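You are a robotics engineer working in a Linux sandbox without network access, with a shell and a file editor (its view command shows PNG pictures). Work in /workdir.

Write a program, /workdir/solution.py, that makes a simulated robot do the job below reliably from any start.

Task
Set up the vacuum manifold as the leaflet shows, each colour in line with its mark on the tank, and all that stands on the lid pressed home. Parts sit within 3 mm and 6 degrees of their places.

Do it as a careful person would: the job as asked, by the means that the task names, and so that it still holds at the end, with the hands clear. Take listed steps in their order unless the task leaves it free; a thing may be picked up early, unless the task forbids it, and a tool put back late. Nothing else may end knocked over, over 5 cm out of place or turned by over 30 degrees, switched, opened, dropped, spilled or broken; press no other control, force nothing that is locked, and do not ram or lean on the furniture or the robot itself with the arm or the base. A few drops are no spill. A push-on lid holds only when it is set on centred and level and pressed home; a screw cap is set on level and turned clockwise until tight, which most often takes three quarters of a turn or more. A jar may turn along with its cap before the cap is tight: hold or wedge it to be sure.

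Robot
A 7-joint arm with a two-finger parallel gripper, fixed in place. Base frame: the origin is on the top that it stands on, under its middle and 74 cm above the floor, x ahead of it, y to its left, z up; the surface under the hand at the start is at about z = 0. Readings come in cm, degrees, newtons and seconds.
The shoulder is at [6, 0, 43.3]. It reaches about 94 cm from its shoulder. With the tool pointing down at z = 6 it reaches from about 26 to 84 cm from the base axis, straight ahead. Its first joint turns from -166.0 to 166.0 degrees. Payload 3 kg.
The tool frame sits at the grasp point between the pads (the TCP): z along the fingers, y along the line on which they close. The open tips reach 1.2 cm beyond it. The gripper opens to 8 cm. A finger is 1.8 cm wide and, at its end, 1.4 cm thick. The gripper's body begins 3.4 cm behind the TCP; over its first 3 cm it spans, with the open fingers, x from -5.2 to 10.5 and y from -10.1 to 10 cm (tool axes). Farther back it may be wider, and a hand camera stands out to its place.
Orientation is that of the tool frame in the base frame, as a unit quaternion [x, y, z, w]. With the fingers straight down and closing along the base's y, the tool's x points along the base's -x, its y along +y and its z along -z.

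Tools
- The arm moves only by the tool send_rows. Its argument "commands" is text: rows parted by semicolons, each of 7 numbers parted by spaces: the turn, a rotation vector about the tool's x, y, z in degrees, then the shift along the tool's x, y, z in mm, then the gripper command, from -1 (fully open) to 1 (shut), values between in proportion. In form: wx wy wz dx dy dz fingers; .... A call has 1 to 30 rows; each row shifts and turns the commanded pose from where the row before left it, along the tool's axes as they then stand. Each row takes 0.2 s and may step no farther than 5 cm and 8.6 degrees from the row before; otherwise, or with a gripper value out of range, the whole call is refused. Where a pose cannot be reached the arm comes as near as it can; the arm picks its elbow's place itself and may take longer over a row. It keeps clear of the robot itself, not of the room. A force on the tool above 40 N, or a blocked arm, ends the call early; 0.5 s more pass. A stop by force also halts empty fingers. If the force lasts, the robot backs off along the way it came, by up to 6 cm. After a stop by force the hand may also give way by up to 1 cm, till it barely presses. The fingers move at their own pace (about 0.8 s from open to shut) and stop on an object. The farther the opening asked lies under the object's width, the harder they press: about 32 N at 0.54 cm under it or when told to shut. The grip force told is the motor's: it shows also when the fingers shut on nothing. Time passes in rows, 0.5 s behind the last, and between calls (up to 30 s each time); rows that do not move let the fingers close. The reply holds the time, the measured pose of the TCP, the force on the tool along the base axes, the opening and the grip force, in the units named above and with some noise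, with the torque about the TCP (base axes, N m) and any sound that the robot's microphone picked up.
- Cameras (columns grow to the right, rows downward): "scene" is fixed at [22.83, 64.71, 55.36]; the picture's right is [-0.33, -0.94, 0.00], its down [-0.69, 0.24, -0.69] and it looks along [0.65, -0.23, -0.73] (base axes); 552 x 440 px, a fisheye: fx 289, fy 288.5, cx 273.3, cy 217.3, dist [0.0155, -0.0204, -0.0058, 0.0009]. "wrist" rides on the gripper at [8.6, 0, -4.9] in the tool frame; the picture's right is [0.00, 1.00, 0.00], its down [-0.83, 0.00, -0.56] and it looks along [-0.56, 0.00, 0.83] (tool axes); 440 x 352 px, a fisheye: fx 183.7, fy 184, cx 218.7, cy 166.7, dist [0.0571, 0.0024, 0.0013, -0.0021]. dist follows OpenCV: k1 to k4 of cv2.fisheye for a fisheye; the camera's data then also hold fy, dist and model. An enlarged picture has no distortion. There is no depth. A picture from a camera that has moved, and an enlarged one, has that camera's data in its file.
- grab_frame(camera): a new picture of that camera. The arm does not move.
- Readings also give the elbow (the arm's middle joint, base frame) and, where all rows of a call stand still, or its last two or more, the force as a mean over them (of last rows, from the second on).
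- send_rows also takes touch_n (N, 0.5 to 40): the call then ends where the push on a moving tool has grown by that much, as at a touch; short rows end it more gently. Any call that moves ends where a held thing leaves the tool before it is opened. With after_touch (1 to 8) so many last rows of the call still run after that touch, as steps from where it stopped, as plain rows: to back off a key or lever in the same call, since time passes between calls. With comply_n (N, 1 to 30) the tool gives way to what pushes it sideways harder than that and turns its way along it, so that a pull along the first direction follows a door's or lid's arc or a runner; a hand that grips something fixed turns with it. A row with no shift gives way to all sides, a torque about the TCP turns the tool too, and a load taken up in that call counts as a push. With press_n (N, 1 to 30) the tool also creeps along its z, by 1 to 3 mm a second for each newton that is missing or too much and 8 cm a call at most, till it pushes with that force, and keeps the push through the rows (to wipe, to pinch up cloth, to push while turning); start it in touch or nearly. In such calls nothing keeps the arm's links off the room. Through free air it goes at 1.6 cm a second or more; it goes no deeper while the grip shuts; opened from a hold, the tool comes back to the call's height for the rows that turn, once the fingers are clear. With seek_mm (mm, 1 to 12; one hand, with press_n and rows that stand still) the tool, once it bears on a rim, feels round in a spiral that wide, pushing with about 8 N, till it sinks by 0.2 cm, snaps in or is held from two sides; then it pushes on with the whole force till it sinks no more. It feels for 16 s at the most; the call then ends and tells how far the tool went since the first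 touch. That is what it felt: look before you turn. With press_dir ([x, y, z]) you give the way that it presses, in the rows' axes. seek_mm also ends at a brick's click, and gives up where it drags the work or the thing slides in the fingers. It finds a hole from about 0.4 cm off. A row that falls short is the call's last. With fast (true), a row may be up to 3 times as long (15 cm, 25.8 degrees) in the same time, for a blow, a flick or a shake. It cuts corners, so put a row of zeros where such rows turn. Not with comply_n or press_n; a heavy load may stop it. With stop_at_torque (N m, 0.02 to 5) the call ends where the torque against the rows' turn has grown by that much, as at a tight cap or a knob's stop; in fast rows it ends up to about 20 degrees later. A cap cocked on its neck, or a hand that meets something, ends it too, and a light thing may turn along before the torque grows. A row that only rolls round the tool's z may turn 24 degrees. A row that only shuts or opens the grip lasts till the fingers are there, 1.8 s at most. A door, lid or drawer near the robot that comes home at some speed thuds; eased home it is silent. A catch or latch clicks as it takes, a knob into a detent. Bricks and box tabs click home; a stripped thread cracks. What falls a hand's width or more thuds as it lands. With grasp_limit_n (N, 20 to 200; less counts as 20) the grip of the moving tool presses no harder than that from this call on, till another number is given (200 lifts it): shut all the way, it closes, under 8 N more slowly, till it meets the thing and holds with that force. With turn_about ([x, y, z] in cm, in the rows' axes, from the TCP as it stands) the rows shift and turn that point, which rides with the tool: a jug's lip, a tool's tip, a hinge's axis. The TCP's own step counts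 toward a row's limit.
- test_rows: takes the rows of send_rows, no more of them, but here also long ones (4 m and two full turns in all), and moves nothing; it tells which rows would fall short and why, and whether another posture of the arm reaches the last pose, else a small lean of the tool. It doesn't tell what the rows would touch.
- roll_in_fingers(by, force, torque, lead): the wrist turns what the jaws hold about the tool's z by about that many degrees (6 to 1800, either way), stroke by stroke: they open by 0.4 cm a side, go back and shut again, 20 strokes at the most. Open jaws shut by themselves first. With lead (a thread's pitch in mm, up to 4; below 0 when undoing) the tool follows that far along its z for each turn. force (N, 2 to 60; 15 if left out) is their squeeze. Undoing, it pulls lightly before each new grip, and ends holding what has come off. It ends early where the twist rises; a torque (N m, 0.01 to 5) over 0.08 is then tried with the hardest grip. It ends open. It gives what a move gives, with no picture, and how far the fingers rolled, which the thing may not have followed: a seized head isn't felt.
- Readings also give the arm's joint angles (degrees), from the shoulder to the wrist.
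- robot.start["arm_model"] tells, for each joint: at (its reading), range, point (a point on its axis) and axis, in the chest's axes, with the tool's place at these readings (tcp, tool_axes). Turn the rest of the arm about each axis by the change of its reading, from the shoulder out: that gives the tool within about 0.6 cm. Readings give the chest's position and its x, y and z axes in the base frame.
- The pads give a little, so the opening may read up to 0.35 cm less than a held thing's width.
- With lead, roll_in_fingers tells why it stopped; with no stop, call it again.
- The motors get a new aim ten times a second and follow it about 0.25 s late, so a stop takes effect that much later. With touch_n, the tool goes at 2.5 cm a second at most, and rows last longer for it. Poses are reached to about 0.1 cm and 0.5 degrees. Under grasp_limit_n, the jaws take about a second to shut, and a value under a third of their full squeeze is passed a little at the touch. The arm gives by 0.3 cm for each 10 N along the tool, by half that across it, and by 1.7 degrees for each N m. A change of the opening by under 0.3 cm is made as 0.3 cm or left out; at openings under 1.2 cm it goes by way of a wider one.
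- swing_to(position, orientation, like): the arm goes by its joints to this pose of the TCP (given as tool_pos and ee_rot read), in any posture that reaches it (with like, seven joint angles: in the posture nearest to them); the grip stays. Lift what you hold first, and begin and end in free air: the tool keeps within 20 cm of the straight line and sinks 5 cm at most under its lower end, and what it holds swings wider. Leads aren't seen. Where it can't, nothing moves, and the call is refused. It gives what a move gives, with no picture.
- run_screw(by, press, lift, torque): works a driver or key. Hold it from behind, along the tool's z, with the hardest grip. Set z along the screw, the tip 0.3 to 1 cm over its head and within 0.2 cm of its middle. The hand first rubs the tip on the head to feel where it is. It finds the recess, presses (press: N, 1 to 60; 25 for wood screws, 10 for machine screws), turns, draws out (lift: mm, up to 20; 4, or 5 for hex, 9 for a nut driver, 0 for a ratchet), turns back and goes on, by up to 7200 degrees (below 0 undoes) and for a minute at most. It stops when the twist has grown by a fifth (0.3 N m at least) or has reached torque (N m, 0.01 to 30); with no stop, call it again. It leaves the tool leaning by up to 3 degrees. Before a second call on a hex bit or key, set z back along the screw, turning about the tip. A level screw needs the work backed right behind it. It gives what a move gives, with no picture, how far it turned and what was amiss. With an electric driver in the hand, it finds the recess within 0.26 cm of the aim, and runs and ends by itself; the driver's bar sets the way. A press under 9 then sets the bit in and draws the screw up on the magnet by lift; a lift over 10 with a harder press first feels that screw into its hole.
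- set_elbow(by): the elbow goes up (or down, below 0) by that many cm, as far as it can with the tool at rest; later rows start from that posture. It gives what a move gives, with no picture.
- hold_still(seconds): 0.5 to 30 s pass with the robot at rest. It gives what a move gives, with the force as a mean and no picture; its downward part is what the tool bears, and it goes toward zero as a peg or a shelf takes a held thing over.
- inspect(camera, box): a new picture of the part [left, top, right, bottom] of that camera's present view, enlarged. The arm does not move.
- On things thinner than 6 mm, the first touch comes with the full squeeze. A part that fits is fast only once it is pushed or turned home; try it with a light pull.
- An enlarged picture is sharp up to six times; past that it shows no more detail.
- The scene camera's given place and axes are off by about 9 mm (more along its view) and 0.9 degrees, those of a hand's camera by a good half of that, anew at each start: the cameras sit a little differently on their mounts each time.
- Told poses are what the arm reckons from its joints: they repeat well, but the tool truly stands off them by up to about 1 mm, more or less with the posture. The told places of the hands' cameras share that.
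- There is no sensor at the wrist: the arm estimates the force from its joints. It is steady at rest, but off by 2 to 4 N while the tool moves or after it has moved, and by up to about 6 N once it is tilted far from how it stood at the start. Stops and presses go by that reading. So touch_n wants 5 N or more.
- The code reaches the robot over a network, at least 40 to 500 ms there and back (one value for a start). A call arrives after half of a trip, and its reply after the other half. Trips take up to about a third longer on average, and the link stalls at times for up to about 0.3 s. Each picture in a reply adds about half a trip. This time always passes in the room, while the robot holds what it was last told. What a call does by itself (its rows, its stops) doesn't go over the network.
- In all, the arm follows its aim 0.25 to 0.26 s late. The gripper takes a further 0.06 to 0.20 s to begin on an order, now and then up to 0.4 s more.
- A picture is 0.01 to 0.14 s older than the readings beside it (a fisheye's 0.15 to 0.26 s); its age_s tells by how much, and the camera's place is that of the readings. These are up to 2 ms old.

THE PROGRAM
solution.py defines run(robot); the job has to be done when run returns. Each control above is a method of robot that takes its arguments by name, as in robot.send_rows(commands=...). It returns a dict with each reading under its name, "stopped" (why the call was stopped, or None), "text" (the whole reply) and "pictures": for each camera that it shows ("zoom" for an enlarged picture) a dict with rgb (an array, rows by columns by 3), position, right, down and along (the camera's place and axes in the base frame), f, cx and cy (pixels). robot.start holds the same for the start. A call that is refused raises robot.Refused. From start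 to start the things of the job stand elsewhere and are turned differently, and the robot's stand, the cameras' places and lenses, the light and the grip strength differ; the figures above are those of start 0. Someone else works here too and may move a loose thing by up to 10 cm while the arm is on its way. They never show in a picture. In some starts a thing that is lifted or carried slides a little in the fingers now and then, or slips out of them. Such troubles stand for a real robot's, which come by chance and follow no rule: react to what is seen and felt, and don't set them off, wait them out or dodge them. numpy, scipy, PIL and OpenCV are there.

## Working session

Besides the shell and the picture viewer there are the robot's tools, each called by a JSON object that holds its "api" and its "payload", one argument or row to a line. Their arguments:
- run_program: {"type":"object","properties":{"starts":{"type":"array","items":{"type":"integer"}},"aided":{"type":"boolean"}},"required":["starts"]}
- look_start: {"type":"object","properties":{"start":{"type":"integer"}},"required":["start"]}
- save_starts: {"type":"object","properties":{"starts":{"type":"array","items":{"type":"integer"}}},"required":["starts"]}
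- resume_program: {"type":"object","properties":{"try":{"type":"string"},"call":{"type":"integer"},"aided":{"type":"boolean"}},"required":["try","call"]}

Start 0 reads:
time_s: 0.0
tool_pos: [48.79, -21.09, 29.45]
ee_rot: [0.0, 1.0, 0.0, 0.0]
wrist_force: [0.0, 0.0, 0.0]
torque: [0.0, 0.0, 0.0]
opening: 7.99
finger_force: 0.1
joint angles: [-26.0, 0.2, -0.2, 140.9, 0.0, 38.9, -26.2]
elbow: [13.5, -3.7, 74.89]
chest position: [-0.0, 0.0, 43.29]
chest axes: [[1.0, 0.0, 0.0], [0.0, 1.0, 0.0], [0.0, 0.0, 1.0]]
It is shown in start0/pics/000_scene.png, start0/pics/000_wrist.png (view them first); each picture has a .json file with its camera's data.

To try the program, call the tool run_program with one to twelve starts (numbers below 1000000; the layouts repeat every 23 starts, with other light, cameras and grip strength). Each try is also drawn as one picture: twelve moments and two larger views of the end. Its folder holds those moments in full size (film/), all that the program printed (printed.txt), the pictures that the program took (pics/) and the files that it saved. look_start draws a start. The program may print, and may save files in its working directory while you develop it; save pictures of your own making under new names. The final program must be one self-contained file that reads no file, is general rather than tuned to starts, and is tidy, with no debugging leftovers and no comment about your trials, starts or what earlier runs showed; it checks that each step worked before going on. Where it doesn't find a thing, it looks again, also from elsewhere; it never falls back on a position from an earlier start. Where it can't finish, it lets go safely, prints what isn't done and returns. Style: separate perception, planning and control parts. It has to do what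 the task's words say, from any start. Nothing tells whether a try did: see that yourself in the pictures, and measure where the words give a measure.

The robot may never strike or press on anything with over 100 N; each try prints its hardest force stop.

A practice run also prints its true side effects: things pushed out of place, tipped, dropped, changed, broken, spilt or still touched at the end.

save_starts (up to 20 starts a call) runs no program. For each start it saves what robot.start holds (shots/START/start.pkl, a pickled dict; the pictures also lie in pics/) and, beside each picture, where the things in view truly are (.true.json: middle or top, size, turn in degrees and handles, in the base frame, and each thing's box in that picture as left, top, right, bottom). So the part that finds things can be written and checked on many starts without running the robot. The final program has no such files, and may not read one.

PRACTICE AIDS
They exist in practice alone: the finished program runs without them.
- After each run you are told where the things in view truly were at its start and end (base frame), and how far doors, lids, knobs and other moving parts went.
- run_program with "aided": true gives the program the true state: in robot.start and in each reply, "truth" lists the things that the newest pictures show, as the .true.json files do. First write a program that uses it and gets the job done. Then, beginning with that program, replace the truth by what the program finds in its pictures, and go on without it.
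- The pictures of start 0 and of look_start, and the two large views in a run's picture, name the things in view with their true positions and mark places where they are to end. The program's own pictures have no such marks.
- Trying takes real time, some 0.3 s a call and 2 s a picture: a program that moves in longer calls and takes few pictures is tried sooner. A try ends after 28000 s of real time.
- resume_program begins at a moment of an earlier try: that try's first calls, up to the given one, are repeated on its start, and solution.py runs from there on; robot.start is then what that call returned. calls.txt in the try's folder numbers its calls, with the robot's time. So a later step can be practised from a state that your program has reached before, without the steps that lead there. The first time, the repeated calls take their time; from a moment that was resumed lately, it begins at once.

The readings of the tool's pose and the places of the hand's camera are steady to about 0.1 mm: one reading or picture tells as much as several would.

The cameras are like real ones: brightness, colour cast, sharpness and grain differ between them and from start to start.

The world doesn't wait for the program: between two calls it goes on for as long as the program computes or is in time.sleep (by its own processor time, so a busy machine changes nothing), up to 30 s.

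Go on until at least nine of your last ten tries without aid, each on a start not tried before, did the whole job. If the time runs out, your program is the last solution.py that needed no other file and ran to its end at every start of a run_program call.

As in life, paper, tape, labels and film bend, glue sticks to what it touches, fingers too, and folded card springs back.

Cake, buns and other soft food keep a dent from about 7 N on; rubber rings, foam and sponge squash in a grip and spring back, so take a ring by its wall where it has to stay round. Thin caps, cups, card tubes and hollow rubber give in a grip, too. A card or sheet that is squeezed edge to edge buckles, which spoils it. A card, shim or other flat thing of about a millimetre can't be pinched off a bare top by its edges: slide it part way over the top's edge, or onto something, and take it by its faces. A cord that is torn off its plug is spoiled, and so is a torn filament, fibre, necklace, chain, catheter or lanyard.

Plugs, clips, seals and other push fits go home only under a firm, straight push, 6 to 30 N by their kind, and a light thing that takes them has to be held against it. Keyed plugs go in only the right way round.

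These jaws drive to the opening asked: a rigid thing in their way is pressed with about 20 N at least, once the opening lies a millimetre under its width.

```bash
cd /workdir; ls -laR . | head -50; cat start0/pics/*.json; nproc; free -g; python3 -c "import cv2, scipy, numpy, sys; print(cv2.__version__, scipy.__version__, numpy.__version__, sys.version)"
```

```text
.:
total 16
drwxr-xr-x  4 agent agent 4096 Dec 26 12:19 .
drwxr-xr-x 22 root  root  4096 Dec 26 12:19 ..
drwxr-xr-x  2 agent agent 4096 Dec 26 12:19 pics
drwxr-xr-x  3 agent agent 4096 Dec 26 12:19 start0

./pics:
total 8
drwxr-xr-x 2 agent agent 4096 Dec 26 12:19 .
drwxr-xr-x 4 agent agent 4096 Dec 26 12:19 ..

./start0:
total 12
drwxr-xr-x 3 agent agent 4096 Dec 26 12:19 .
drwxr-xr-x 4 agent agent 4096 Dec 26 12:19 ..
drwxr-xr-x 2 agent agent 4096 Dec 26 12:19 pics

./start0/pics:
total 556
drwxr-xr-x 2 agent agent   4096 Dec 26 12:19 .
drwxr-xr-x 3 agent agent   4096 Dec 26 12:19 ..
-rw-r--r-- 1 agent agent    273 Jan  1  1970 000_scene.json
-rw-r--r-- 1 agent agent 299063 Jan  1  1970 000_scene.png
-rw-r--r-- 1 agent agent    267 Jan  1  1970 000_wrist.json
-rw-r--r-- 1 agent agent 246782 Jan  1  1970 000_wrist.png
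{"position": [22.83, 64.71, 55.36], "right": [-0.3282, -0.9446, 0.0], "down": [-0.6865, 0.2386, -0.6868], "along": [0.6488, -0.2254, -0.7268], "f": 289.0, "cx": 273.3, "cy": 217.3, "fy": 288.5, "dist": [0.0155, -0.0204, -0.0058, 0.0009], "model": "fisheye", "age_s": 0.211}{"position": [40.26, -21.06, 34.37], "right": [0.0018, 1.0, -0.001], "down": [0.8271, -0.0009, 0.562], "along": [0.562, -0.0018, -0.8271], "f": 183.7, "cx": 218.7, "cy": 166.7, "fy": 184.0, "dist": [0.0571, 0.0024, 0.0013, -0.0021], "model": "fisheye", "age_s": 0.18}2
               total        used        free      shared  buff/cache   available
Mem:               3           0           3           0           0           3
Swap:              0           0           0
4.12.0 1.16.1 2.3.5 3.13.15 (main, Aug  5 2026, 12:25:43) [GCC 15.3.0]
```

View /workdir/start0/pics/000_scene.png

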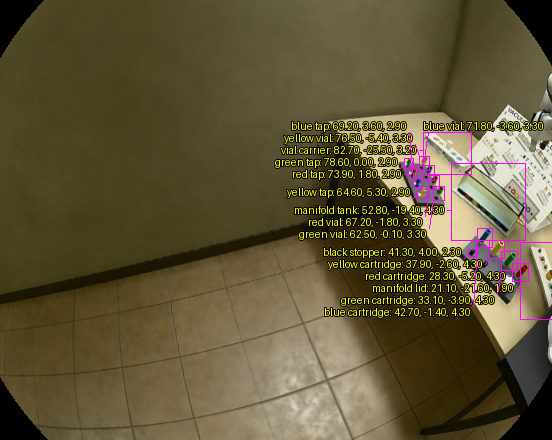

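View /workdir/start0/pics/000_wrist.png

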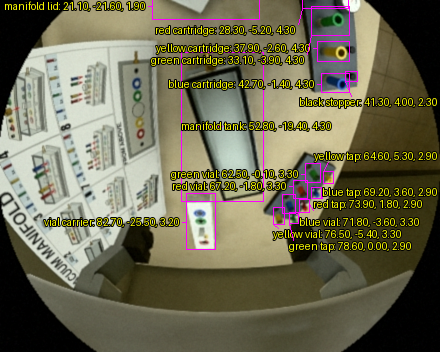

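{"api": "save_starts", "payload": {
  "starts": [0,1,2,3,4,5,6,7,8,9,10,11]
}}

```text
shots/0: start.pkl, pics/000_scene.true.json, pics/000_wrist.true.json
shots/1: start.pkl, pics/000_scene.true.json, pics/000_wrist.true.json
shots/2: start.pkl, pics/000_scene.true.json, pics/000_wrist.true.json
shots/3: start.pkl, pics/000_scene.true.json, pics/000_wrist.true.json
shots/4: start.pkl, pics/000_scene.true.json, pics/000_wrist.true.json
shots/5: start.pkl, pics/000_scene.true.json, pics/000_wrist.true.json
shots/6: start.pkl, pics/000_scene.true.json, pics/000_wrist.true.json
shots/7: start.pkl, pics/000_scene.true.json, pics/000_wrist.true.json
shots/8: start.pkl, pics/000_scene.true.json, pics/000_wrist.true.json
shots/9: start.pkl, pics/000_scene.true.json, pics/000_wrist.true.json
shots/10: start.pkl, pics/000_scene.true.json, pics/000_wrist.true.json
shots/11: start.pkl, pics/000_scene.true.json, pics/000_wrist.true.json
```

```bash
cd /workdir; ls -R shots/0; cat shots/0/pics/000_wrist.true.json; echo; cat shots/0/pics/000_scene.true.json; python3 -c "
import pickle
d=pickle.load(open('shots/0/start.pkl','rb'))
for k,v in d.items():
    if k!='pictures': print(k, ':', v)
for k,v in d['pictures'].items():
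    print(k, {a:(b if a!='rgb' else b.shape) for a,b in v.items()})
"
```

```text
shots/0:
pics
start.pkl

shots/0/pics:
000_scene.json
000_scene.png
000_scene.true.json
000_wrist.json
000_wrist.png
000_wrist.true.json
{"time_s": 0.0, "things": [{"name": "manifold tank", "centre": [52.8, -19.4, 4.3], "size": [27.1, 10.0, 8.6], "yaw": -165.0, "tilt": 0, "foot_top_z": [0.0, 8.6], "box": [181, 52, 263, 201]}, {"name": "vial carrier", "centre": [82.7, -25.5, 3.2], "size": [21.6, 6.2, 6.4], "yaw": -178.0, "tilt": 0, "foot_top_z": [0.0, 6.4], "box": [186, 193, 215, 249]}, {"name": "manifold lid", "centre": [21.1, -21.6, 1.9], "size": [23.4, 8.0, 3.8], "yaw": 151.0, "tilt": 0, "foot_top_z": [0.0, 3.8], "box": [152, -56, 259, 19]}, {"name": "red vial", "centre": [67.2, -1.8, 3.3], "size": [1.6, 1.6, 5.8], "yaw": 159.0, "tilt": 0, "foot_top_z": [0.4, 6.2], "box": [293, 180, 307, 198]}, {"name": "yellow vial", "centre": [76.5, -5.4, 3.3], "size": [1.6, 1.6, 5.8], "yaw": 159.0, "tilt": 0, "foot_top_z": [0.4, 6.2], "box": [273, 207, 284, 224]}, {"name": "green vial", "centre": [62.5, -0.1, 3.3], "size": [1.6, 1.6, 5.8], "yaw": 159.0, "tilt": 0, "foot_top_z": [0.4, 6.2], "box": [305, 163, 320, 182]}, {"name": "blue vial", "centre": [71.8, -3.6, 3.3], "size": [1.6, 1.6, 5.8], "yaw": 159.0, "tilt": 0, "foot_top_z": [0.4, 6.2], "box": [282, 194, 295, 213]}, {"name": "red tap", "centre": [73.9, 1.8, 2.9], "size": [1.6, 2.2, 3.8], "yaw": 159.0, "tilt": 0, "foot_top_z": [1.0, 4.8], "box": [299, 199, 309, 212]}, {"name": "red cartridge", "centre": [28.3, -5.2, 4.3], "size": [2.0, 2.0, 6.6], "yaw": -165.0, "tilt": 0, "foot_top_z": [1.0, 7.6], "box": [302, -28, 348, 8]}, {"name": "yellow tap", "centre": [64.6, 5.3, 2.9], "size": [1.6, 2.2, 3.8], "yaw": 159.0, "tilt": 0, "foot_top_z": [1.0, 4.8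], "box": [323, 171, 333, 183]}, {"name": "yellow cartridge", "centre": [37.9, -2.6, 4.3], "size": [2.0, 2.0, 6.6], "yaw": -165.0, "tilt": 0, "foot_top_z": [1.0, 7.6], "box": [317, 41, 349, 61]}, {"name": "green tap", "centre": [78.6, 0.0, 2.9], "size": [1.6, 2.2, 3.8], "yaw": 159.0, "tilt": 0, "foot_top_z": [1.0, 4.8], "box": [289, 212, 298, 223]}, {"name": "green cartridge", "centre": [33.1, -3.9, 4.3], "size": [2.0, 2.0, 6.6], "yaw": -165.0, "tilt": 0, "foot_top_z": [1.0, 7.6], "box": [311, 6, 349, 35]}, {"name": "blue tap", "centre": [69.2, 3.6, 2.9], "size": [1.6, 2.2, 3.8], "yaw": 159.0, "tilt": 0, "foot_top_z": [1.0, 4.8], "box": [311, 187, 321, 198]}, {"name": "blue cartridge", "centre": [42.7, -1.4, 4.3], "size": [2.0, 2.0, 6.6], "yaw": -165.0, "tilt": 0, "foot_top_z": [1.0, 7.6], "box": [321, 73, 349, 92]}, {"name": "black stopper", "centre": [41.3, 4.0, 2.3], "size": [1.3, 1.3, 2.5], "yaw": -165.0, "tilt": 0, "foot_top_z": [1.0, 3.5], "box": [345, 71, 357, 81]}]}
{"time_s": 0.0, "things": [{"name": "manifold tank", "centre": [52.8, -19.4, 4.3], "size": [27.1, 10.0, 8.6], "yaw": -165.0, "tilt": 0, "foot_top_z": [0.0, 8.6], "box": [451, 163, 525, 240]}, {"name": "vial carrier", "centre": [82.7, -25.5, 3.2], "size": [21.6, 6.2, 6.4], "yaw": -178.0, "tilt": 0, "foot_top_z": [0.0, 6.4], "box": [423, 132, 471, 174]}, {"name": "manifold lid", "centre": [21.1, -21.6, 1.9], "size": [23.4, 8.0, 3.8], "yaw": 151.0, "tilt": 0, "foot_top_z": [0.0, 3.8], "box": [520, 242, 565, 319]}, {"name": "red vial", "centre": [67.2, -1.8, 3.3], "size": [1.6, 1.6, 5.8], "yaw": 159.0, "tilt": 0, "foot_top_z": [0.4, 6.2], "box": [429, 175, 439, 189]}, {"name": "yellow vial", "centre": [76.5, -5.4, 3.3], "size": [1.6, 1.6, 5.8], "yaw": 159.0, "tilt": 0, "foot_top_z": [0.4, 6.2], "box": [419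, 156, 429, 170]}, {"name": "green vial", "centre": [62.5, -0.1, 3.3], "size": [1.6, 1.6, 5.8], "yaw": 159.0, "tilt": 0, "foot_top_z": [0.4, 6.2], "box": [433, 186, 444, 200]}, {"name": "blue vial", "centre": [71.8, -3.6, 3.3], "size": [1.6, 1.6, 5.8], "yaw": 159.0, "tilt": 0, "foot_top_z": [0.4, 6.2], "box": [423, 165, 434, 180]}, {"name": "red tap", "centre": [73.9, 1.8, 2.9], "size": [1.6, 2.2, 3.8], "yaw": 159.0, "tilt": 0, "foot_top_z": [1.0, 4.8], "box": [408, 167, 417, 178]}, {"name": "red cartridge", "centre": [28.3, -5.2, 4.3], "size": [2.0, 2.0, 6.6], "yaw": -165.0, "tilt": 0, "foot_top_z": [1.0, 7.6], "box": [512, 263, 528, 281]}, {"name": "yellow tap", "centre": [64.6, 5.3, 2.9], "size": [1.6, 2.2, 3.8], "yaw": 159.0, "tilt": 0, "foot_top_z": [1.0, 4.8], "box": [417, 189, 427, 198]}, {"name": "yellow cartridge", "centre": [37.9, -2.6, 4.3], "size": [2.0, 2.0, 6.6], "yaw": -165.0, "tilt": 0, "foot_top_z": [1.0, 7.6], "box": [489, 240, 504, 258]}, {"name": "green tap", "centre": [78.6, 0.0, 2.9], "size": [1.6, 2.2, 3.8], "yaw": 159.0, "tilt": 0, "foot_top_z": [1.0, 4.8], "box": [404, 158, 413, 168]}, {"name": "green cartridge", "centre": [33.1, -3.9, 4.3], "size": [2.0, 2.0, 6.6], "yaw": -165.0, "tilt": 0, "foot_top_z": [1.0, 7.6], "box": [501, 251, 517, 270]}, {"name": "blue tap", "centre": [69.2, 3.6, 2.9], "size": [1.6, 2.2, 3.8], "yaw": 159.0, "tilt": 0, "foot_top_z": [1.0, 4.8], "box": [413, 178, 421, 187]}, {"name": "blue cartridge", "centre": [42.7, -1.4, 4.3], "size": [2.0, 2.0, 6.6], "yaw": -165.0, "tilt": 0, "foot_top_z": [1.0, 7.6], "box": [477, 228, 492, 247]}, {"name": "black stopper", "centre": [41.3, 4.0, 2.3], "size": [1.3, 1.3, 2.5], "yaw": -165.0, "tilt": 0, "foot_top_z": [1.0, 3.5], "box": [468, 249, 476, 256]}]}stopped : None
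text : time_s: 0.0
tool_pos: [48.79, -21.09, 29.45]
ee_rot: [0.0, 1.0, 0.0, 0.0]
wrist_force: [0.0, 0.0, 0.0]
torque: [0.0, 0.0, 0.0]
opening: 7.99
finger_force: 0.1
joint angles: [-26.0, 0.2, -0.2, 140.9, 0.0, 38.9, -26.2]
elbow: [13.5, -3.7, 74.89]
chest position: [-0.0, 0.0, 43.29]
chest axes: [[1.0, 0.0, 0.0], [0.0, 1.0, 0.0], [0.0, 0.0, 1.0]]
time_s : 0.0
tool_pos : [48.79, -21.09, 29.45]
ee_rot : [0.0, 1.0, 0.0, 0.0]
wrist_force : [0.0, 0.0, 0.0]
torque : [0.0, 0.0, 0.0]
opening : 7.99
finger_force : 0.1
joint angles : [-26.0, 0.2, -0.2, 140.9, 0.0, 38.9, -26.2]
elbow : [13.5, -3.7, 74.89]
chest position : [-0.0, 0.0, 43.29]
chest axes : [[1.0, 0.0, 0.0], [0.0, 1.0, 0.0], [0.0, 0.0, 1.0]]
arm_model : {'at': [-26.0, 0.22, -0.22, 140.88, 0.0, 38.88, -26.22], 'range': [[-164.0, 164.0], [-99.0, 99.0], [-164.0, 164.0], [6.0, 174.0], [-164.0, 164.0], [-33.0, 179.0], [-209.0, 119.0]], 'point': [[6.0, 0.0, 0.0], [6.0, 0.0, 0.0], [6.11, -0.05, 31.6], [13.51, -3.7, 31.57], [40.9, -17.19, 6.86], [40.9, -17.19, 6.86], [48.8, -21.08, -3.83]], 'axis': [[0.0, 0.0, 1.0], [0.4384, 0.8988, 0.0], [0.0035, -0.0017, 1.0], [0.4419, 0.897, 0.0], [0.5632, -0.2775, -0.7783], [0.442, 0.897, 0.0], [0.0002, -0.0001, -1.0]], 'slides': [False, False, False, False, False, False, False], 'tcp': [48.8, -21.09, -13.83], 'tool_axes': [[-1.0, 0.0002, -0.0002], [0.0002, 1.0, -0.0001], [0.0002, -0.0001, -1.0]]}
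scene {'position': array([22.83, 64.71, 55.36]), 'right': array([-0.3282, -0.9446,  0.    ]), 'down': array([-0.6865,  0.2386, -0.6868]), 'along': array([ 0.6488, -0.2254, -0.7268]), 'f': 289.0, 'cx': 273.3, 'cy': 217.3, 'fy': 288.5, 'dist': array([ 0.0155, -0.0204, -0.0058,  0.0009]), 'model': 'fisheye', 'age_s': 0.211, 'rgb': (440, 552, 3)}
wrist {'position': array([ 40.26, -21.06,  34.37]), 'right': array([ 0.0018,  1.    , -0.001 ]), 'down': array([ 0.8271, -0.0009,  0.562 ]), 'along': array([ 0.562 , -0.0018, -0.8271]), 'f': 183.7, 'cx': 218.7, 'cy': 166.7, 'fy': 184.0, 'dist': array([ 0.0571,  0.0024,  0.0013, -0.0021]), 'model': 'fisheye', 'age_s': 0.18, 'rgb': (352, 440, 3)}
```

{"api": "save_starts", "payload": {
  "starts": [12,13,14,15,16,17,18,19,20,21,22]
}}

```text
shots/12: start.pkl, pics/000_scene.true.json, pics/000_wrist.true.json
shots/13: start.pkl, pics/000_scene.true.json, pics/000_wrist.true.json
shots/14: start.pkl, pics/000_scene.true.json, pics/000_wrist.true.json
shots/15: start.pkl, pics/000_scene.true.json, pics/000_wrist.true.json
shots/16: start.pkl, pics/000_scene.true.json, pics/000_wrist.true.json
shots/17: start.pkl, pics/000_scene.true.json, pics/000_wrist.true.json
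shots/18: start.pkl, pics/000_scene.true.json, pics/000_wrist.true.json
shots/19: start.pkl, pics/000_scene.true.json, pics/000_wrist.true.json
shots/20: start.pkl, pics/000_scene.true.json, pics/000_wrist.true.json
shots/21: start.pkl, pics/000_scene.true.json, pics/000_wrist.true.json
shots/22: start.pkl, pics/000_scene.true.json, pics/000_wrist.true.json
```

```bash
cd /workdir; mkdir -p v; python3 -c "
import cv2, numpy as np
for name,(a,b) in {'a':(0,12),'b':(12,23)}.items():
    ims=[cv2.imread(f'shots/{i}/pics/000_wrist.png') for i in range(a,b)]
    while len(ims)<12: ims.append(np.zeros_like(ims[0]))
    cv2.imwrite(f'v/w{name}.png', np.vstack([np.hstack(ims[i*4:i*4+4]) for i in range(3)]))
ims=[cv2.imread(f'shots/{i}/pics/000_scene.png') for i in range(12)]
cv2.imwrite(f'v/s.png', np.vstack([np.hstack(ims[i*4:i*4+4]) for i in range(3)]))
"
python3 - <<'E'
import json,pickle
for i in range(23):
    t={}
    for c in ('scene','wrist'):
        for x in json.load(open(f'/workdir/shots/{i}/pics/000_{c}.true.json'))['things']: t[x['name']]=x
    d=pickle.load(open(f'/workdir/shots/{i}/start.pkl','rb'))
    print(i,d['tool_pos'],d['ee_rot'],d['chest position'],d['pictures']['scene']['position'])
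    for n,x in sorted(t.items(), key=lambda a:a[0].split()[::-1]):
        if i<3 or 'manifold' in n or 'carrier' in n: print('    ',n,x['centre'],x['size'],x['yaw'],x['foot_top_z'])
    print('    ',[n for n in t if not('manifold' in n or 'carrier' in n)])
E
```

```text
0 [48.79, -21.09, 29.45] [0.0, 1.0, 0.0, 0.0] [-0.0, 0.0, 43.29] [22.83 64.71 55.36]
     vial carrier [82.7, -25.5, 3.2] [21.6, 6.2, 6.4] -178.0 [0.0, 6.4]
     blue cartridge [42.7, -1.4, 4.3] [2.0, 2.0, 6.6] -165.0 [1.0, 7.6]
     green cartridge [33.1, -3.9, 4.3] [2.0, 2.0, 6.6] -165.0 [1.0, 7.6]
     red cartridge [28.3, -5.2, 4.3] [2.0, 2.0, 6.6] -165.0 [1.0, 7.6]
     yellow cartridge [37.9, -2.6, 4.3] [2.0, 2.0, 6.6] -165.0 [1.0, 7.6]
     manifold lid [21.1, -21.6, 1.9] [23.4, 8.0, 3.8] 151.0 [0.0, 3.8]
     black stopper [41.3, 4.0, 2.3] [1.3, 1.3, 2.5] -165.0 [1.0, 3.5]
     manifold tank [52.8, -19.4, 4.3] [27.1, 10.0, 8.6] -165.0 [0.0, 8.6]
     blue tap [69.2, 3.6, 2.9] [1.6, 2.2, 3.8] 159.0 [1.0, 4.8]
     green tap [78.6, 0.0, 2.9] [1.6, 2.2, 3.8] 159.0 [1.0, 4.8]
     red tap [73.9, 1.8, 2.9] [1.6, 2.2, 3.8] 159.0 [1.0, 4.8]
     yellow tap [64.6, 5.3, 2.9] [1.6, 2.2, 3.8] 159.0 [1.0, 4.8]
     blue vial [71.8, -3.6, 3.3] [1.6, 1.6, 5.8] 159.0 [0.4, 6.2]
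     green vial [62.5, -0.1, 3.3] [1.6, 1.6, 5.8] 159.0 [0.4, 6.2]
     red vial [67.2, -1.8, 3.3] [1.6, 1.6, 5.8] 159.0 [0.4, 6.2]
     yellow vial [76.5, -5.4, 3.3] [1.6, 1.6, 5.8] 159.0 [0.4, 6.2]
     ['red vial', 'yellow vial', 'green vial', 'blue vial', 'red tap', 'red cartridge', 'yellow tap', 'yellow cartridge', 'green tap', 'green cartridge', 'blue tap', 'blue cartridge', 'black stopper']
1 [19.96, -42.85, 32.62] [-0.001, 1.0, 0.0, 0.0] [-0.02, 0.0, 43.29] [ 40.54 -64.18  55.48]
     vial carrier [57.8, -62.8, 3.2] [21.6, 6.2, 6.4] 132.0 [0.0, 6.4]
     blue cartridge [41.1, -29.9, 4.3] [2.0, 2.0, 6.6] 124.0 [1.0, 7.6]
     green cartridge [35.5, -21.6, 4.3] [2.0, 2.0, 6.6] 124.0 [1.0, 7.6]
     red cartridge [32.7, -17.5, 4.3] [2.0, 2.0, 6.6] 124.0 [1.0, 7.6]
     yellow cartridge [38.3, -25.8, 4.3] [2.0, 2.0, 6.6] 124.0 [1.0, 7.6]
     manifold lid [8.7, -24.1, 1.9] [23.4, 8.0, 3.8] 139.0 [0.0, 3.8]
     black stopper [45.7, -26.8, 2.3] [1.3, 1.3, 2.5] 124.0 [1.0, 3.5]
     manifold tank [35.3, -40.5, 4.3] [27.1, 10.0, 8.6] 132.0 [0.0, 8.6]
     blue tap [59.3, -38.0, 2.9] [1.6, 2.2, 3.8] 120.0 [1.0, 4.8]
     green tap [64.3, -46.7, 2.9] [1.6, 2.2, 3.8] 120.0 [1.0, 4.8]
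     red tap [61.8, -42.3, 2.9] [1.6, 2.2, 3.8] 120.0 [1.0, 4.8]
     yellow tap [56.9, -33.6, 2.9] [1.6, 2.2, 3.8] 120.0 [1.0, 4.8]
     blue vial [56.8, -45.2, 3.3] [1.6, 1.6, 5.8] 120.0 [0.4, 6.2]
     green vial [51.8, -36.5, 3.3] [1.6, 1.6, 5.8] 120.0 [0.4, 6.2]
     red vial [54.3, -40.8, 3.3] [1.6, 1.6, 5.8] 120.0 [0.4, 6.2]
     yellow vial [59.2, -49.5, 3.3] [1.6, 1.6, 5.8] 120.0 [0.4, 6.2]
     ['red vial', 'yellow vial', 'green vial', 'blue vial', 'red tap', 'red cartridge', 'yellow tap', 'yellow cartridge', 'green tap', 'green cartridge', 'blue tap', 'blue cartridge', 'black stopper']
2 [53.54, 6.58, 27.52] [0.001, 1.0, 0.0, 0.0] [0.01, -0.02, 43.3] [39.25 64.18 71.66]
     vial carrier [78.5, -14.5, 3.2] [21.6, 6.2, 6.4] 154.0 [0.0, 6.4]
     blue cartridge [40.8, -3.2, 4.3] [2.0, 2.0, 6.6] 163.0 [1.0, 7.6]
     green cartridge [31.2, -0.4, 4.3] [2.0, 2.0, 6.6] 163.0 [1.0, 7.6]
     red cartridge [26.4, 1.1, 4.3] [2.0, 2.0, 6.6] 163.0 [1.0, 7.6]
     yellow cartridge [36.0, -1.8, 4.3] [2.0, 2.0, 6.6] 163.0 [1.0, 7.6]
     manifold lid [19.6, -18.5, 1.9] [23.4, 8.0, 3.8] 175.0 [0.0, 3.8]
     black stopper [42.4, 2.1, 2.3] [1.3, 1.3, 2.5] 163.0 [1.0, 3.5]
     manifold tank [51.0, -13.7, 4.3] [27.1, 10.0, 8.6] 180.0 [0.0, 8.6]
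     blue tap [67.3, 4.1, 2.9] [1.6, 2.2, 3.8] -171.0 [1.0, 4.8]
     green tap [77.2, 5.7, 2.9] [1.6, 2.2, 3.8] -171.0 [1.0, 4.8]
     red tap [72.2, 4.9, 2.9] [1.6, 2.2, 3.8] -171.0 [1.0, 4.8]
     yellow tap [62.4, 3.3, 2.9] [1.6, 2.2, 3.8] -171.0 [1.0, 4.8]
     blue vial [73.2, -0.8, 3.3] [1.6, 1.6, 5.8] -171.0 [0.4, 6.2]
     green vial [63.3, -2.4, 3.3] [1.6, 1.6, 5.8] -171.0 [0.4, 6.2]
     red vial [68.2, -1.6, 3.3] [1.6, 1.6, 5.8] -171.0 [0.4, 6.2]
     yellow vial [78.1, 0.0, 3.3] [1.6, 1.6, 5.8] -171.0 [0.4, 6.2]
     ['red vial', 'yellow vial', 'green vial', 'blue vial', 'red tap', 'red cartridge', 'yellow tap', 'yellow cartridge', 'green tap', 'green cartridge', 'blue tap', 'blue cartridge', 'black stopper']
3 [45.14, -17.75, 35.4] [-0.001, 1.0, 0.0, 0.0] [0.0, 0.02, 43.3] [39.56 63.8  56.24]
     vial carrier [84.7, -10.2, 3.2] [21.6, 6.2, 6.4] -156.0 [0.0, 6.4]
     manifold lid [23.3, -11.0, 1.9] [23.4, 8.0, 3.8] -167.0 [0.0, 3.8]
     manifold tank [53.4, -8.6, 4.3] [27.1, 10.0, 8.6] -164.0 [0.0, 8.6]
     ['red vial', 'yellow vial', 'green vial', 'blue vial', 'red tap', 'red cartridge', 'yellow tap', 'yellow cartridge', 'green tap', 'green cartridge', 'blue tap', 'blue cartridge', 'black stopper']
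4 [51.11, 22.92, 31.17] [0.0, 1.0, 0.0, 0.001] [-0.0, -0.01, 43.3] [  5.29 -49.49  71.16]
     vial carrier [70.1, 46.1, 3.2] [21.6, 6.2, 6.4] -135.0 [0.0, 6.4]
     manifold lid [30.2, 0.6, 1.9] [23.4, 8.0, 3.8] -138.0 [0.0, 3.8]
     manifold tank [50.1, 25.1, 4.3] [27.1, 10.0, 8.6] -130.0 [0.0, 8.6]
     ['red vial', 'yellow vial', 'green vial', 'blue vial', 'red tap', 'red cartridge', 'yellow tap', 'yellow cartridge', 'green tap', 'green cartridge', 'blue tap', 'blue cartridge', 'black stopper']
5 [49.77, 4.3, 36.35] [0.0, 1.0, 0.0, 0.0] [-0.01, 0.0, 43.3] [ 6.03 64.87 71.54]
     vial carrier [70.1, 45.7, 3.2] [21.6, 6.2, 6.4] -130.0 [0.0, 6.4]
     manifold lid [30.4, 0.7, 1.9] [23.4, 8.0, 3.8] -128.0 [0.0, 3.8]
     manifold tank [50.0, 25.9, 4.3] [27.1, 10.0, 8.6] -148.0 [0.0, 8.6]
     ['red vial', 'yellow vial', 'green vial', 'blue vial', 'red tap', 'red cartridge', 'yellow tap', 'yellow cartridge', 'green tap', 'green cartridge', 'blue tap', 'blue cartridge', 'black stopper']
6 [48.38, -4.19, 29.76] [0.0, 1.0, 0.0, 0.0] [0.0, -0.02, 43.31] [39.63 49.19 55.37]
     vial carrier [85.6, -17.1, 3.2] [21.6, 6.2, 6.4] 165.0 [0.0, 6.4]
     manifold lid [22.4, -24.5, 1.9] [23.4, 8.0, 3.8] -179.0 [0.0, 3.8]
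     manifold tank [54.9, -17.9, 4.3] [27.1, 10.0, 8.6] 178.0 [0.0, 8.6]
     ['red vial', 'yellow vial', 'green vial', 'blue vial', 'red tap', 'red cartridge', 'yellow tap', 'yellow cartridge', 'green tap', 'green cartridge', 'blue tap', 'blue cartridge', 'black stopper']
7 [35.51, -33.14, 29.89] [0.001, 1.0, -0.001, 0.0] [-0.01, -0.02, 43.3] [ 5.31 48.85 56.76]
     vial carrier [80.6, -27.8, 3.2] [21.6, 6.2, 6.4] -144.0 [0.0, 6.4]
     manifold lid [21.4, -18.6, 1.9] [23.4, 8.0, 3.8] -148.0 [0.0, 3.8]
     manifold tank [51.7, -19.4, 4.3] [27.1, 10.0, 8.6] 161.0 [0.0, 8.6]
     ['red vial', 'yellow vial', 'green vial', 'blue vial', 'red tap', 'red cartridge', 'yellow tap', 'yellow cartridge', 'green tap', 'green cartridge', 'blue tap', 'blue cartridge', 'black stopper']
8 [44.72, -32.41, 27.31] [-0.001, 1.0, 0.0, 0.0] [-0.01, -0.0, 43.3] [  5.09 -50.08  55.01]
     vial carrier [46.7, -67.0, 3.2] [21.6, 6.2, 6.4] 117.0 [0.0, 6.4]
     manifold lid [4.2, -29.4, 1.9] [23.4, 8.0, 3.8] 140.0 [0.0, 3.8]
     manifold tank [23.3, -51.4, 4.3] [27.1, 10.0, 8.6] 134.0 [0.0, 8.6]
     ['red vial', 'yellow vial', 'green vial', 'blue vial', 'red tap', 'red cartridge', 'yellow tap', 'yellow cartridge', 'green tap', 'green cartridge', 'blue tap', 'blue cartridge', 'black stopper']
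9 [49.29, -3.61, 34.31] [0.0, 1.0, 0.0, 0.0] [0.0, 0.0, 43.31] [ 5.02 63.74 72.09]
     vial carrier [82.0, -6.2, 3.2] [21.6, 6.2, 6.4] 159.0 [0.0, 6.4]
     manifold lid [22.7, -12.4, 1.9] [23.4, 8.0, 3.8] 166.0 [0.0, 3.8]
     manifold tank [51.8, -6.4, 4.3] [27.1, 10.0, 8.6] -173.0 [0.0, 8.6]
     ['red vial', 'yellow vial', 'green vial', 'blue vial', 'red tap', 'red cartridge', 'yellow tap', 'yellow cartridge', 'green tap', 'green cartridge', 'blue tap', 'blue cartridge', 'black stopper']
10 [10.49, 53.08, 36.7] [0.001, 1.0, 0.0, 0.0] [-0.02, -0.01, 43.3] [39.33 64.15 71.62]
     vial carrier [72.3, 47.5, 3.2] [21.6, 6.2, 6.4] -142.0 [0.0, 6.4]
     manifold lid [28.6, 2.7, 1.9] [23.4, 8.0, 3.8] -144.0 [0.0, 3.8]
     manifold tank [51.2, 25.1, 4.3] [27.1, 10.0, 8.6] -145.0 [0.0, 8.6]
     ['red vial', 'yellow vial', 'green vial', 'blue vial', 'red tap', 'red cartridge', 'yellow tap', 'yellow cartridge', 'green tap', 'green cartridge', 'blue tap', 'blue cartridge', 'black stopper']
11 [45.9, 31.69, 30.22] [0.0, 1.0, 0.0, 0.0] [-0.02, 0.01, 43.31] [ 5.41 48.79 56.26]
     vial carrier [81.5, -9.5, 3.2] [21.6, 6.2, 6.4] 171.0 [0.0, 6.4]
     manifold lid [23.1, -12.5, 1.9] [23.4, 8.0, 3.8] 171.0 [0.0, 3.8]
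     manifold tank [53.0, -7.3, 4.3] [27.1, 10.0, 8.6] 178.0 [0.0, 8.6]
     ['red vial', 'yellow vial', 'green vial', 'blue vial', 'red tap', 'red cartridge', 'yellow tap', 'yellow cartridge', 'green tap', 'green cartridge', 'blue tap', 'blue cartridge', 'black stopper']
12 [9.81, -49.6, 28.97] [-0.001, 1.0, -0.001, 0.0] [-0.01, -0.01, 43.3] [ 22.18 -64.17  55.33]
     vial carrier [41.0, -71.5, 3.2] [21.6, 6.2, 6.4] 160.0 [0.0, 6.4]
     manifold lid [3.3, -27.4, 1.9] [23.4, 8.0, 3.8] 116.0 [0.0, 3.8]
     manifold tank [24.1, -49.3, 4.3] [27.1, 10.0, 8.6] 119.0 [0.0, 8.6]
     ['red vial', 'yellow vial', 'green vial', 'blue vial', 'red tap', 'red cartridge', 'yellow tap', 'yellow cartridge', 'green tap', 'green cartridge', 'blue tap', 'blue cartridge', 'black stopper']
13 [42.76, 1.86, 33.06] [0.001, 1.0, 0.0, 0.0] [-0.0, -0.01, 43.29] [ 5.57 63.97 71.78]
     vial carrier [69.8, 46.3, 3.2] [21.6, 6.2, 6.4] -129.0 [0.0, 6.4]
     manifold lid [29.3, 3.2, 1.9] [23.4, 8.0, 3.8] -137.0 [0.0, 3.8]
     manifold tank [48.8, 23.9, 4.3] [27.1, 10.0, 8.6] -135.0 [0.0, 8.6]
     ['red vial', 'yellow vial', 'green vial', 'blue vial', 'red tap', 'red cartridge', 'yellow tap', 'yellow cartridge', 'green tap', 'green cartridge', 'blue tap', 'blue cartridge', 'black stopper']
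14 [19.87, -43.27, 35.64] [0.0, 1.0, 0.0, 0.0] [0.0, 0.01, 43.29] [ 40.05 -64.29  55.23]
     vial carrier [50.9, -62.4, 3.2] [21.6, 6.2, 6.4] 132.0 [0.0, 6.4]
     manifold lid [6.2, -25.6, 1.9] [23.4, 8.0, 3.8] 149.0 [0.0, 3.8]
     manifold tank [33.1, -41.6, 4.3] [27.1, 10.0, 8.6] 129.0 [0.0, 8.6]
     ['red vial', 'yellow vial', 'green vial', 'blue vial', 'red tap', 'red cartridge', 'yellow tap', 'yellow cartridge', 'green tap', 'green cartridge', 'blue tap', 'blue cartridge', 'vacuum gauge']
15 [6.81, 51.92, 31.2] [0.001, 1.0, 0.001, 0.0] [0.01, 0.01, 43.29] [39.89 49.64 55.07]
     vial carrier [18.4, 81.1, 3.2] [21.6, 6.2, 6.4] -65.0 [0.0, 6.4]
     manifold lid [20.3, 21.3, 1.9] [23.4, 8.0, 3.8] -68.0 [0.0, 3.8]
     manifold tank [19.0, 52.5, 4.3] [27.1, 10.0, 8.6] -97.0 [0.0, 8.6]
     ['red vial', 'yellow vial', 'green vial', 'blue vial', 'red tap', 'red cartridge', 'yellow tap', 'yellow cartridge', 'green tap', 'green cartridge', 'blue tap', 'blue cartridge', 'black stopper']
16 [52.41, 5.23, 27.1] [0.0, 1.0, 0.0, 0.0] [-0.01, -0.01, 43.29] [ 21.94 -49.84  71.03]
     vial carrier [59.4, -59.7, 3.2] [21.6, 6.2, 6.4] 137.0 [0.0, 6.4]
     manifold lid [23.7, -14.8, 1.9] [23.4, 8.0, 3.8] 133.0 [0.0, 3.8]
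     manifold tank [41.3, -36.3, 4.3] [27.1, 10.0, 8.6] 136.0 [0.0, 8.6]
     ['red vial', 'yellow vial', 'green vial', 'blue vial', 'red tap', 'red cartridge', 'yellow tap', 'yellow cartridge', 'green tap', 'green cartridge', 'blue tap', 'blue cartridge', 'black stopper']
17 [36.37, 22.9, 36.55] [-0.001, 1.0, 0.001, 0.0] [0.01, 0.0, 43.31] [ 6.16 49.47 56.26]
     vial carrier [80.6, -18.3, 3.2] [21.6, 6.2, 6.4] 159.0 [0.0, 6.4]
     manifold lid [23.4, -17.9, 1.9] [23.4, 8.0, 3.8] -170.0 [0.0, 3.8]
     manifold tank [52.2, -16.2, 4.3] [27.1, 10.0, 8.6] -177.0 [0.0, 8.6]
     ['red vial', 'yellow vial', 'green vial', 'blue vial', 'red tap', 'red cartridge', 'yellow tap', 'yellow cartridge', 'green tap', 'green cartridge', 'blue tap', 'blue cartridge', 'black stopper']
18 [47.58, -6.5, 28.53] [0.0, 1.0, 0.0, 0.0] [-0.0, 0.02, 43.29] [ 22.99 -49.6   55.59]
     vial carrier [63.2, -58.0, 3.2] [21.6, 6.2, 6.4] 133.0 [0.0, 6.4]
     manifold lid [17.0, -21.2, 1.9] [23.4, 8.0, 3.8] 133.0 [0.0, 3.8]
     manifold tank [39.9, -37.3, 4.3] [27.1, 10.0, 8.6] 130.0 [0.0, 8.6]
     ['red vial', 'yellow vial', 'green vial', 'blue vial', 'red tap', 'red cartridge', 'yellow tap', 'yellow cartridge', 'green tap', 'green cartridge', 'blue tap', 'blue cartridge', 'black stopper']
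19 [45.05, -18.04, 27.11] [-0.001, 1.0, 0.0, 0.0] [0.01, 0.0, 43.29] [ 6.02 64.71 55.57]
     vial carrier [66.4, -50.7, 3.2] [21.6, 6.2, 6.4] 132.0 [0.0, 6.4]
     manifold lid [22.3, -9.7, 1.9] [23.4, 8.0, 3.8] 135.0 [0.0, 3.8]
     manifold tank [41.2, -32.3, 4.3] [27.1, 10.0, 8.6] 134.0 [0.0, 8.6]
     ['red vial', 'yellow vial', 'green vial', 'blue vial', 'red tap', 'red cartridge', 'yellow tap', 'yellow cartridge', 'green cartridge', 'blue tap', 'blue cartridge', 'black stopper']
20 [46.42, -25.59, 33.71] [0.0, 1.0, 0.0, 0.0] [-0.0, 0.03, 43.31] [22.8  64.3  71.57]
     vial carrier [60.6, -59.2, 3.2] [21.6, 6.2, 6.4] 156.0 [0.0, 6.4]
     manifold lid [17.3, -17.4, 1.9] [23.4, 8.0, 3.8] 146.0 [0.0, 3.8]
     manifold tank [40.5, -35.5, 4.3] [27.1, 10.0, 8.6] 135.0 [0.0, 8.6]
     ['red vial', 'yellow vial', 'green vial', 'blue vial', 'red tap', 'red cartridge', 'yellow tap', 'yellow cartridge', 'green tap', 'green cartridge', 'blue tap', 'blue cartridge', 'black stopper']
21 [46.98, 17.9, 36.86] [0.0, 1.0, 0.0, 0.0] [-0.0, -0.0, 43.3] [ 5.14 64.1  55.4 ]
     vial carrier [63.4, 51.5, 3.2] [21.6, 6.2, 6.4] -142.0 [0.0, 6.4]
     manifold lid [26.5, 7.5, 1.9] [23.4, 8.0, 3.8] -115.0 [0.0, 3.8]
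     manifold tank [43.8, 32.4, 4.3] [27.1, 10.0, 8.6] -143.0 [0.0, 8.6]
     ['red vial', 'yellow vial', 'green vial', 'blue vial', 'red tap', 'red cartridge', 'yellow tap', 'yellow cartridge', 'green tap', 'green cartridge', 'blue tap', 'blue cartridge', 'black stopper']
22 [37.16, -41.87, 36.79] [-0.001, 1.0, 0.0, 0.0] [0.0, -0.0, 43.28] [21.71 49.12 71.41]
     vial carrier [57.2, -57.6, 3.2] [21.6, 6.2, 6.4] 127.0 [0.0, 6.4]
     manifold lid [14.8, -20.4, 1.9] [23.4, 8.0, 3.8] 138.0 [0.0, 3.8]
     manifold tank [39.7, -34.9, 4.3] [27.1, 10.0, 8.6] 147.0 [0.0, 8.6]
     ['red vial', 'yellow vial', 'green vial', 'blue vial', 'red tap', 'red cartridge', 'yellow tap', 'yellow cartridge', 'green tap', 'green cartridge', 'blue tap', 'blue cartridge', 'black stopper']
```

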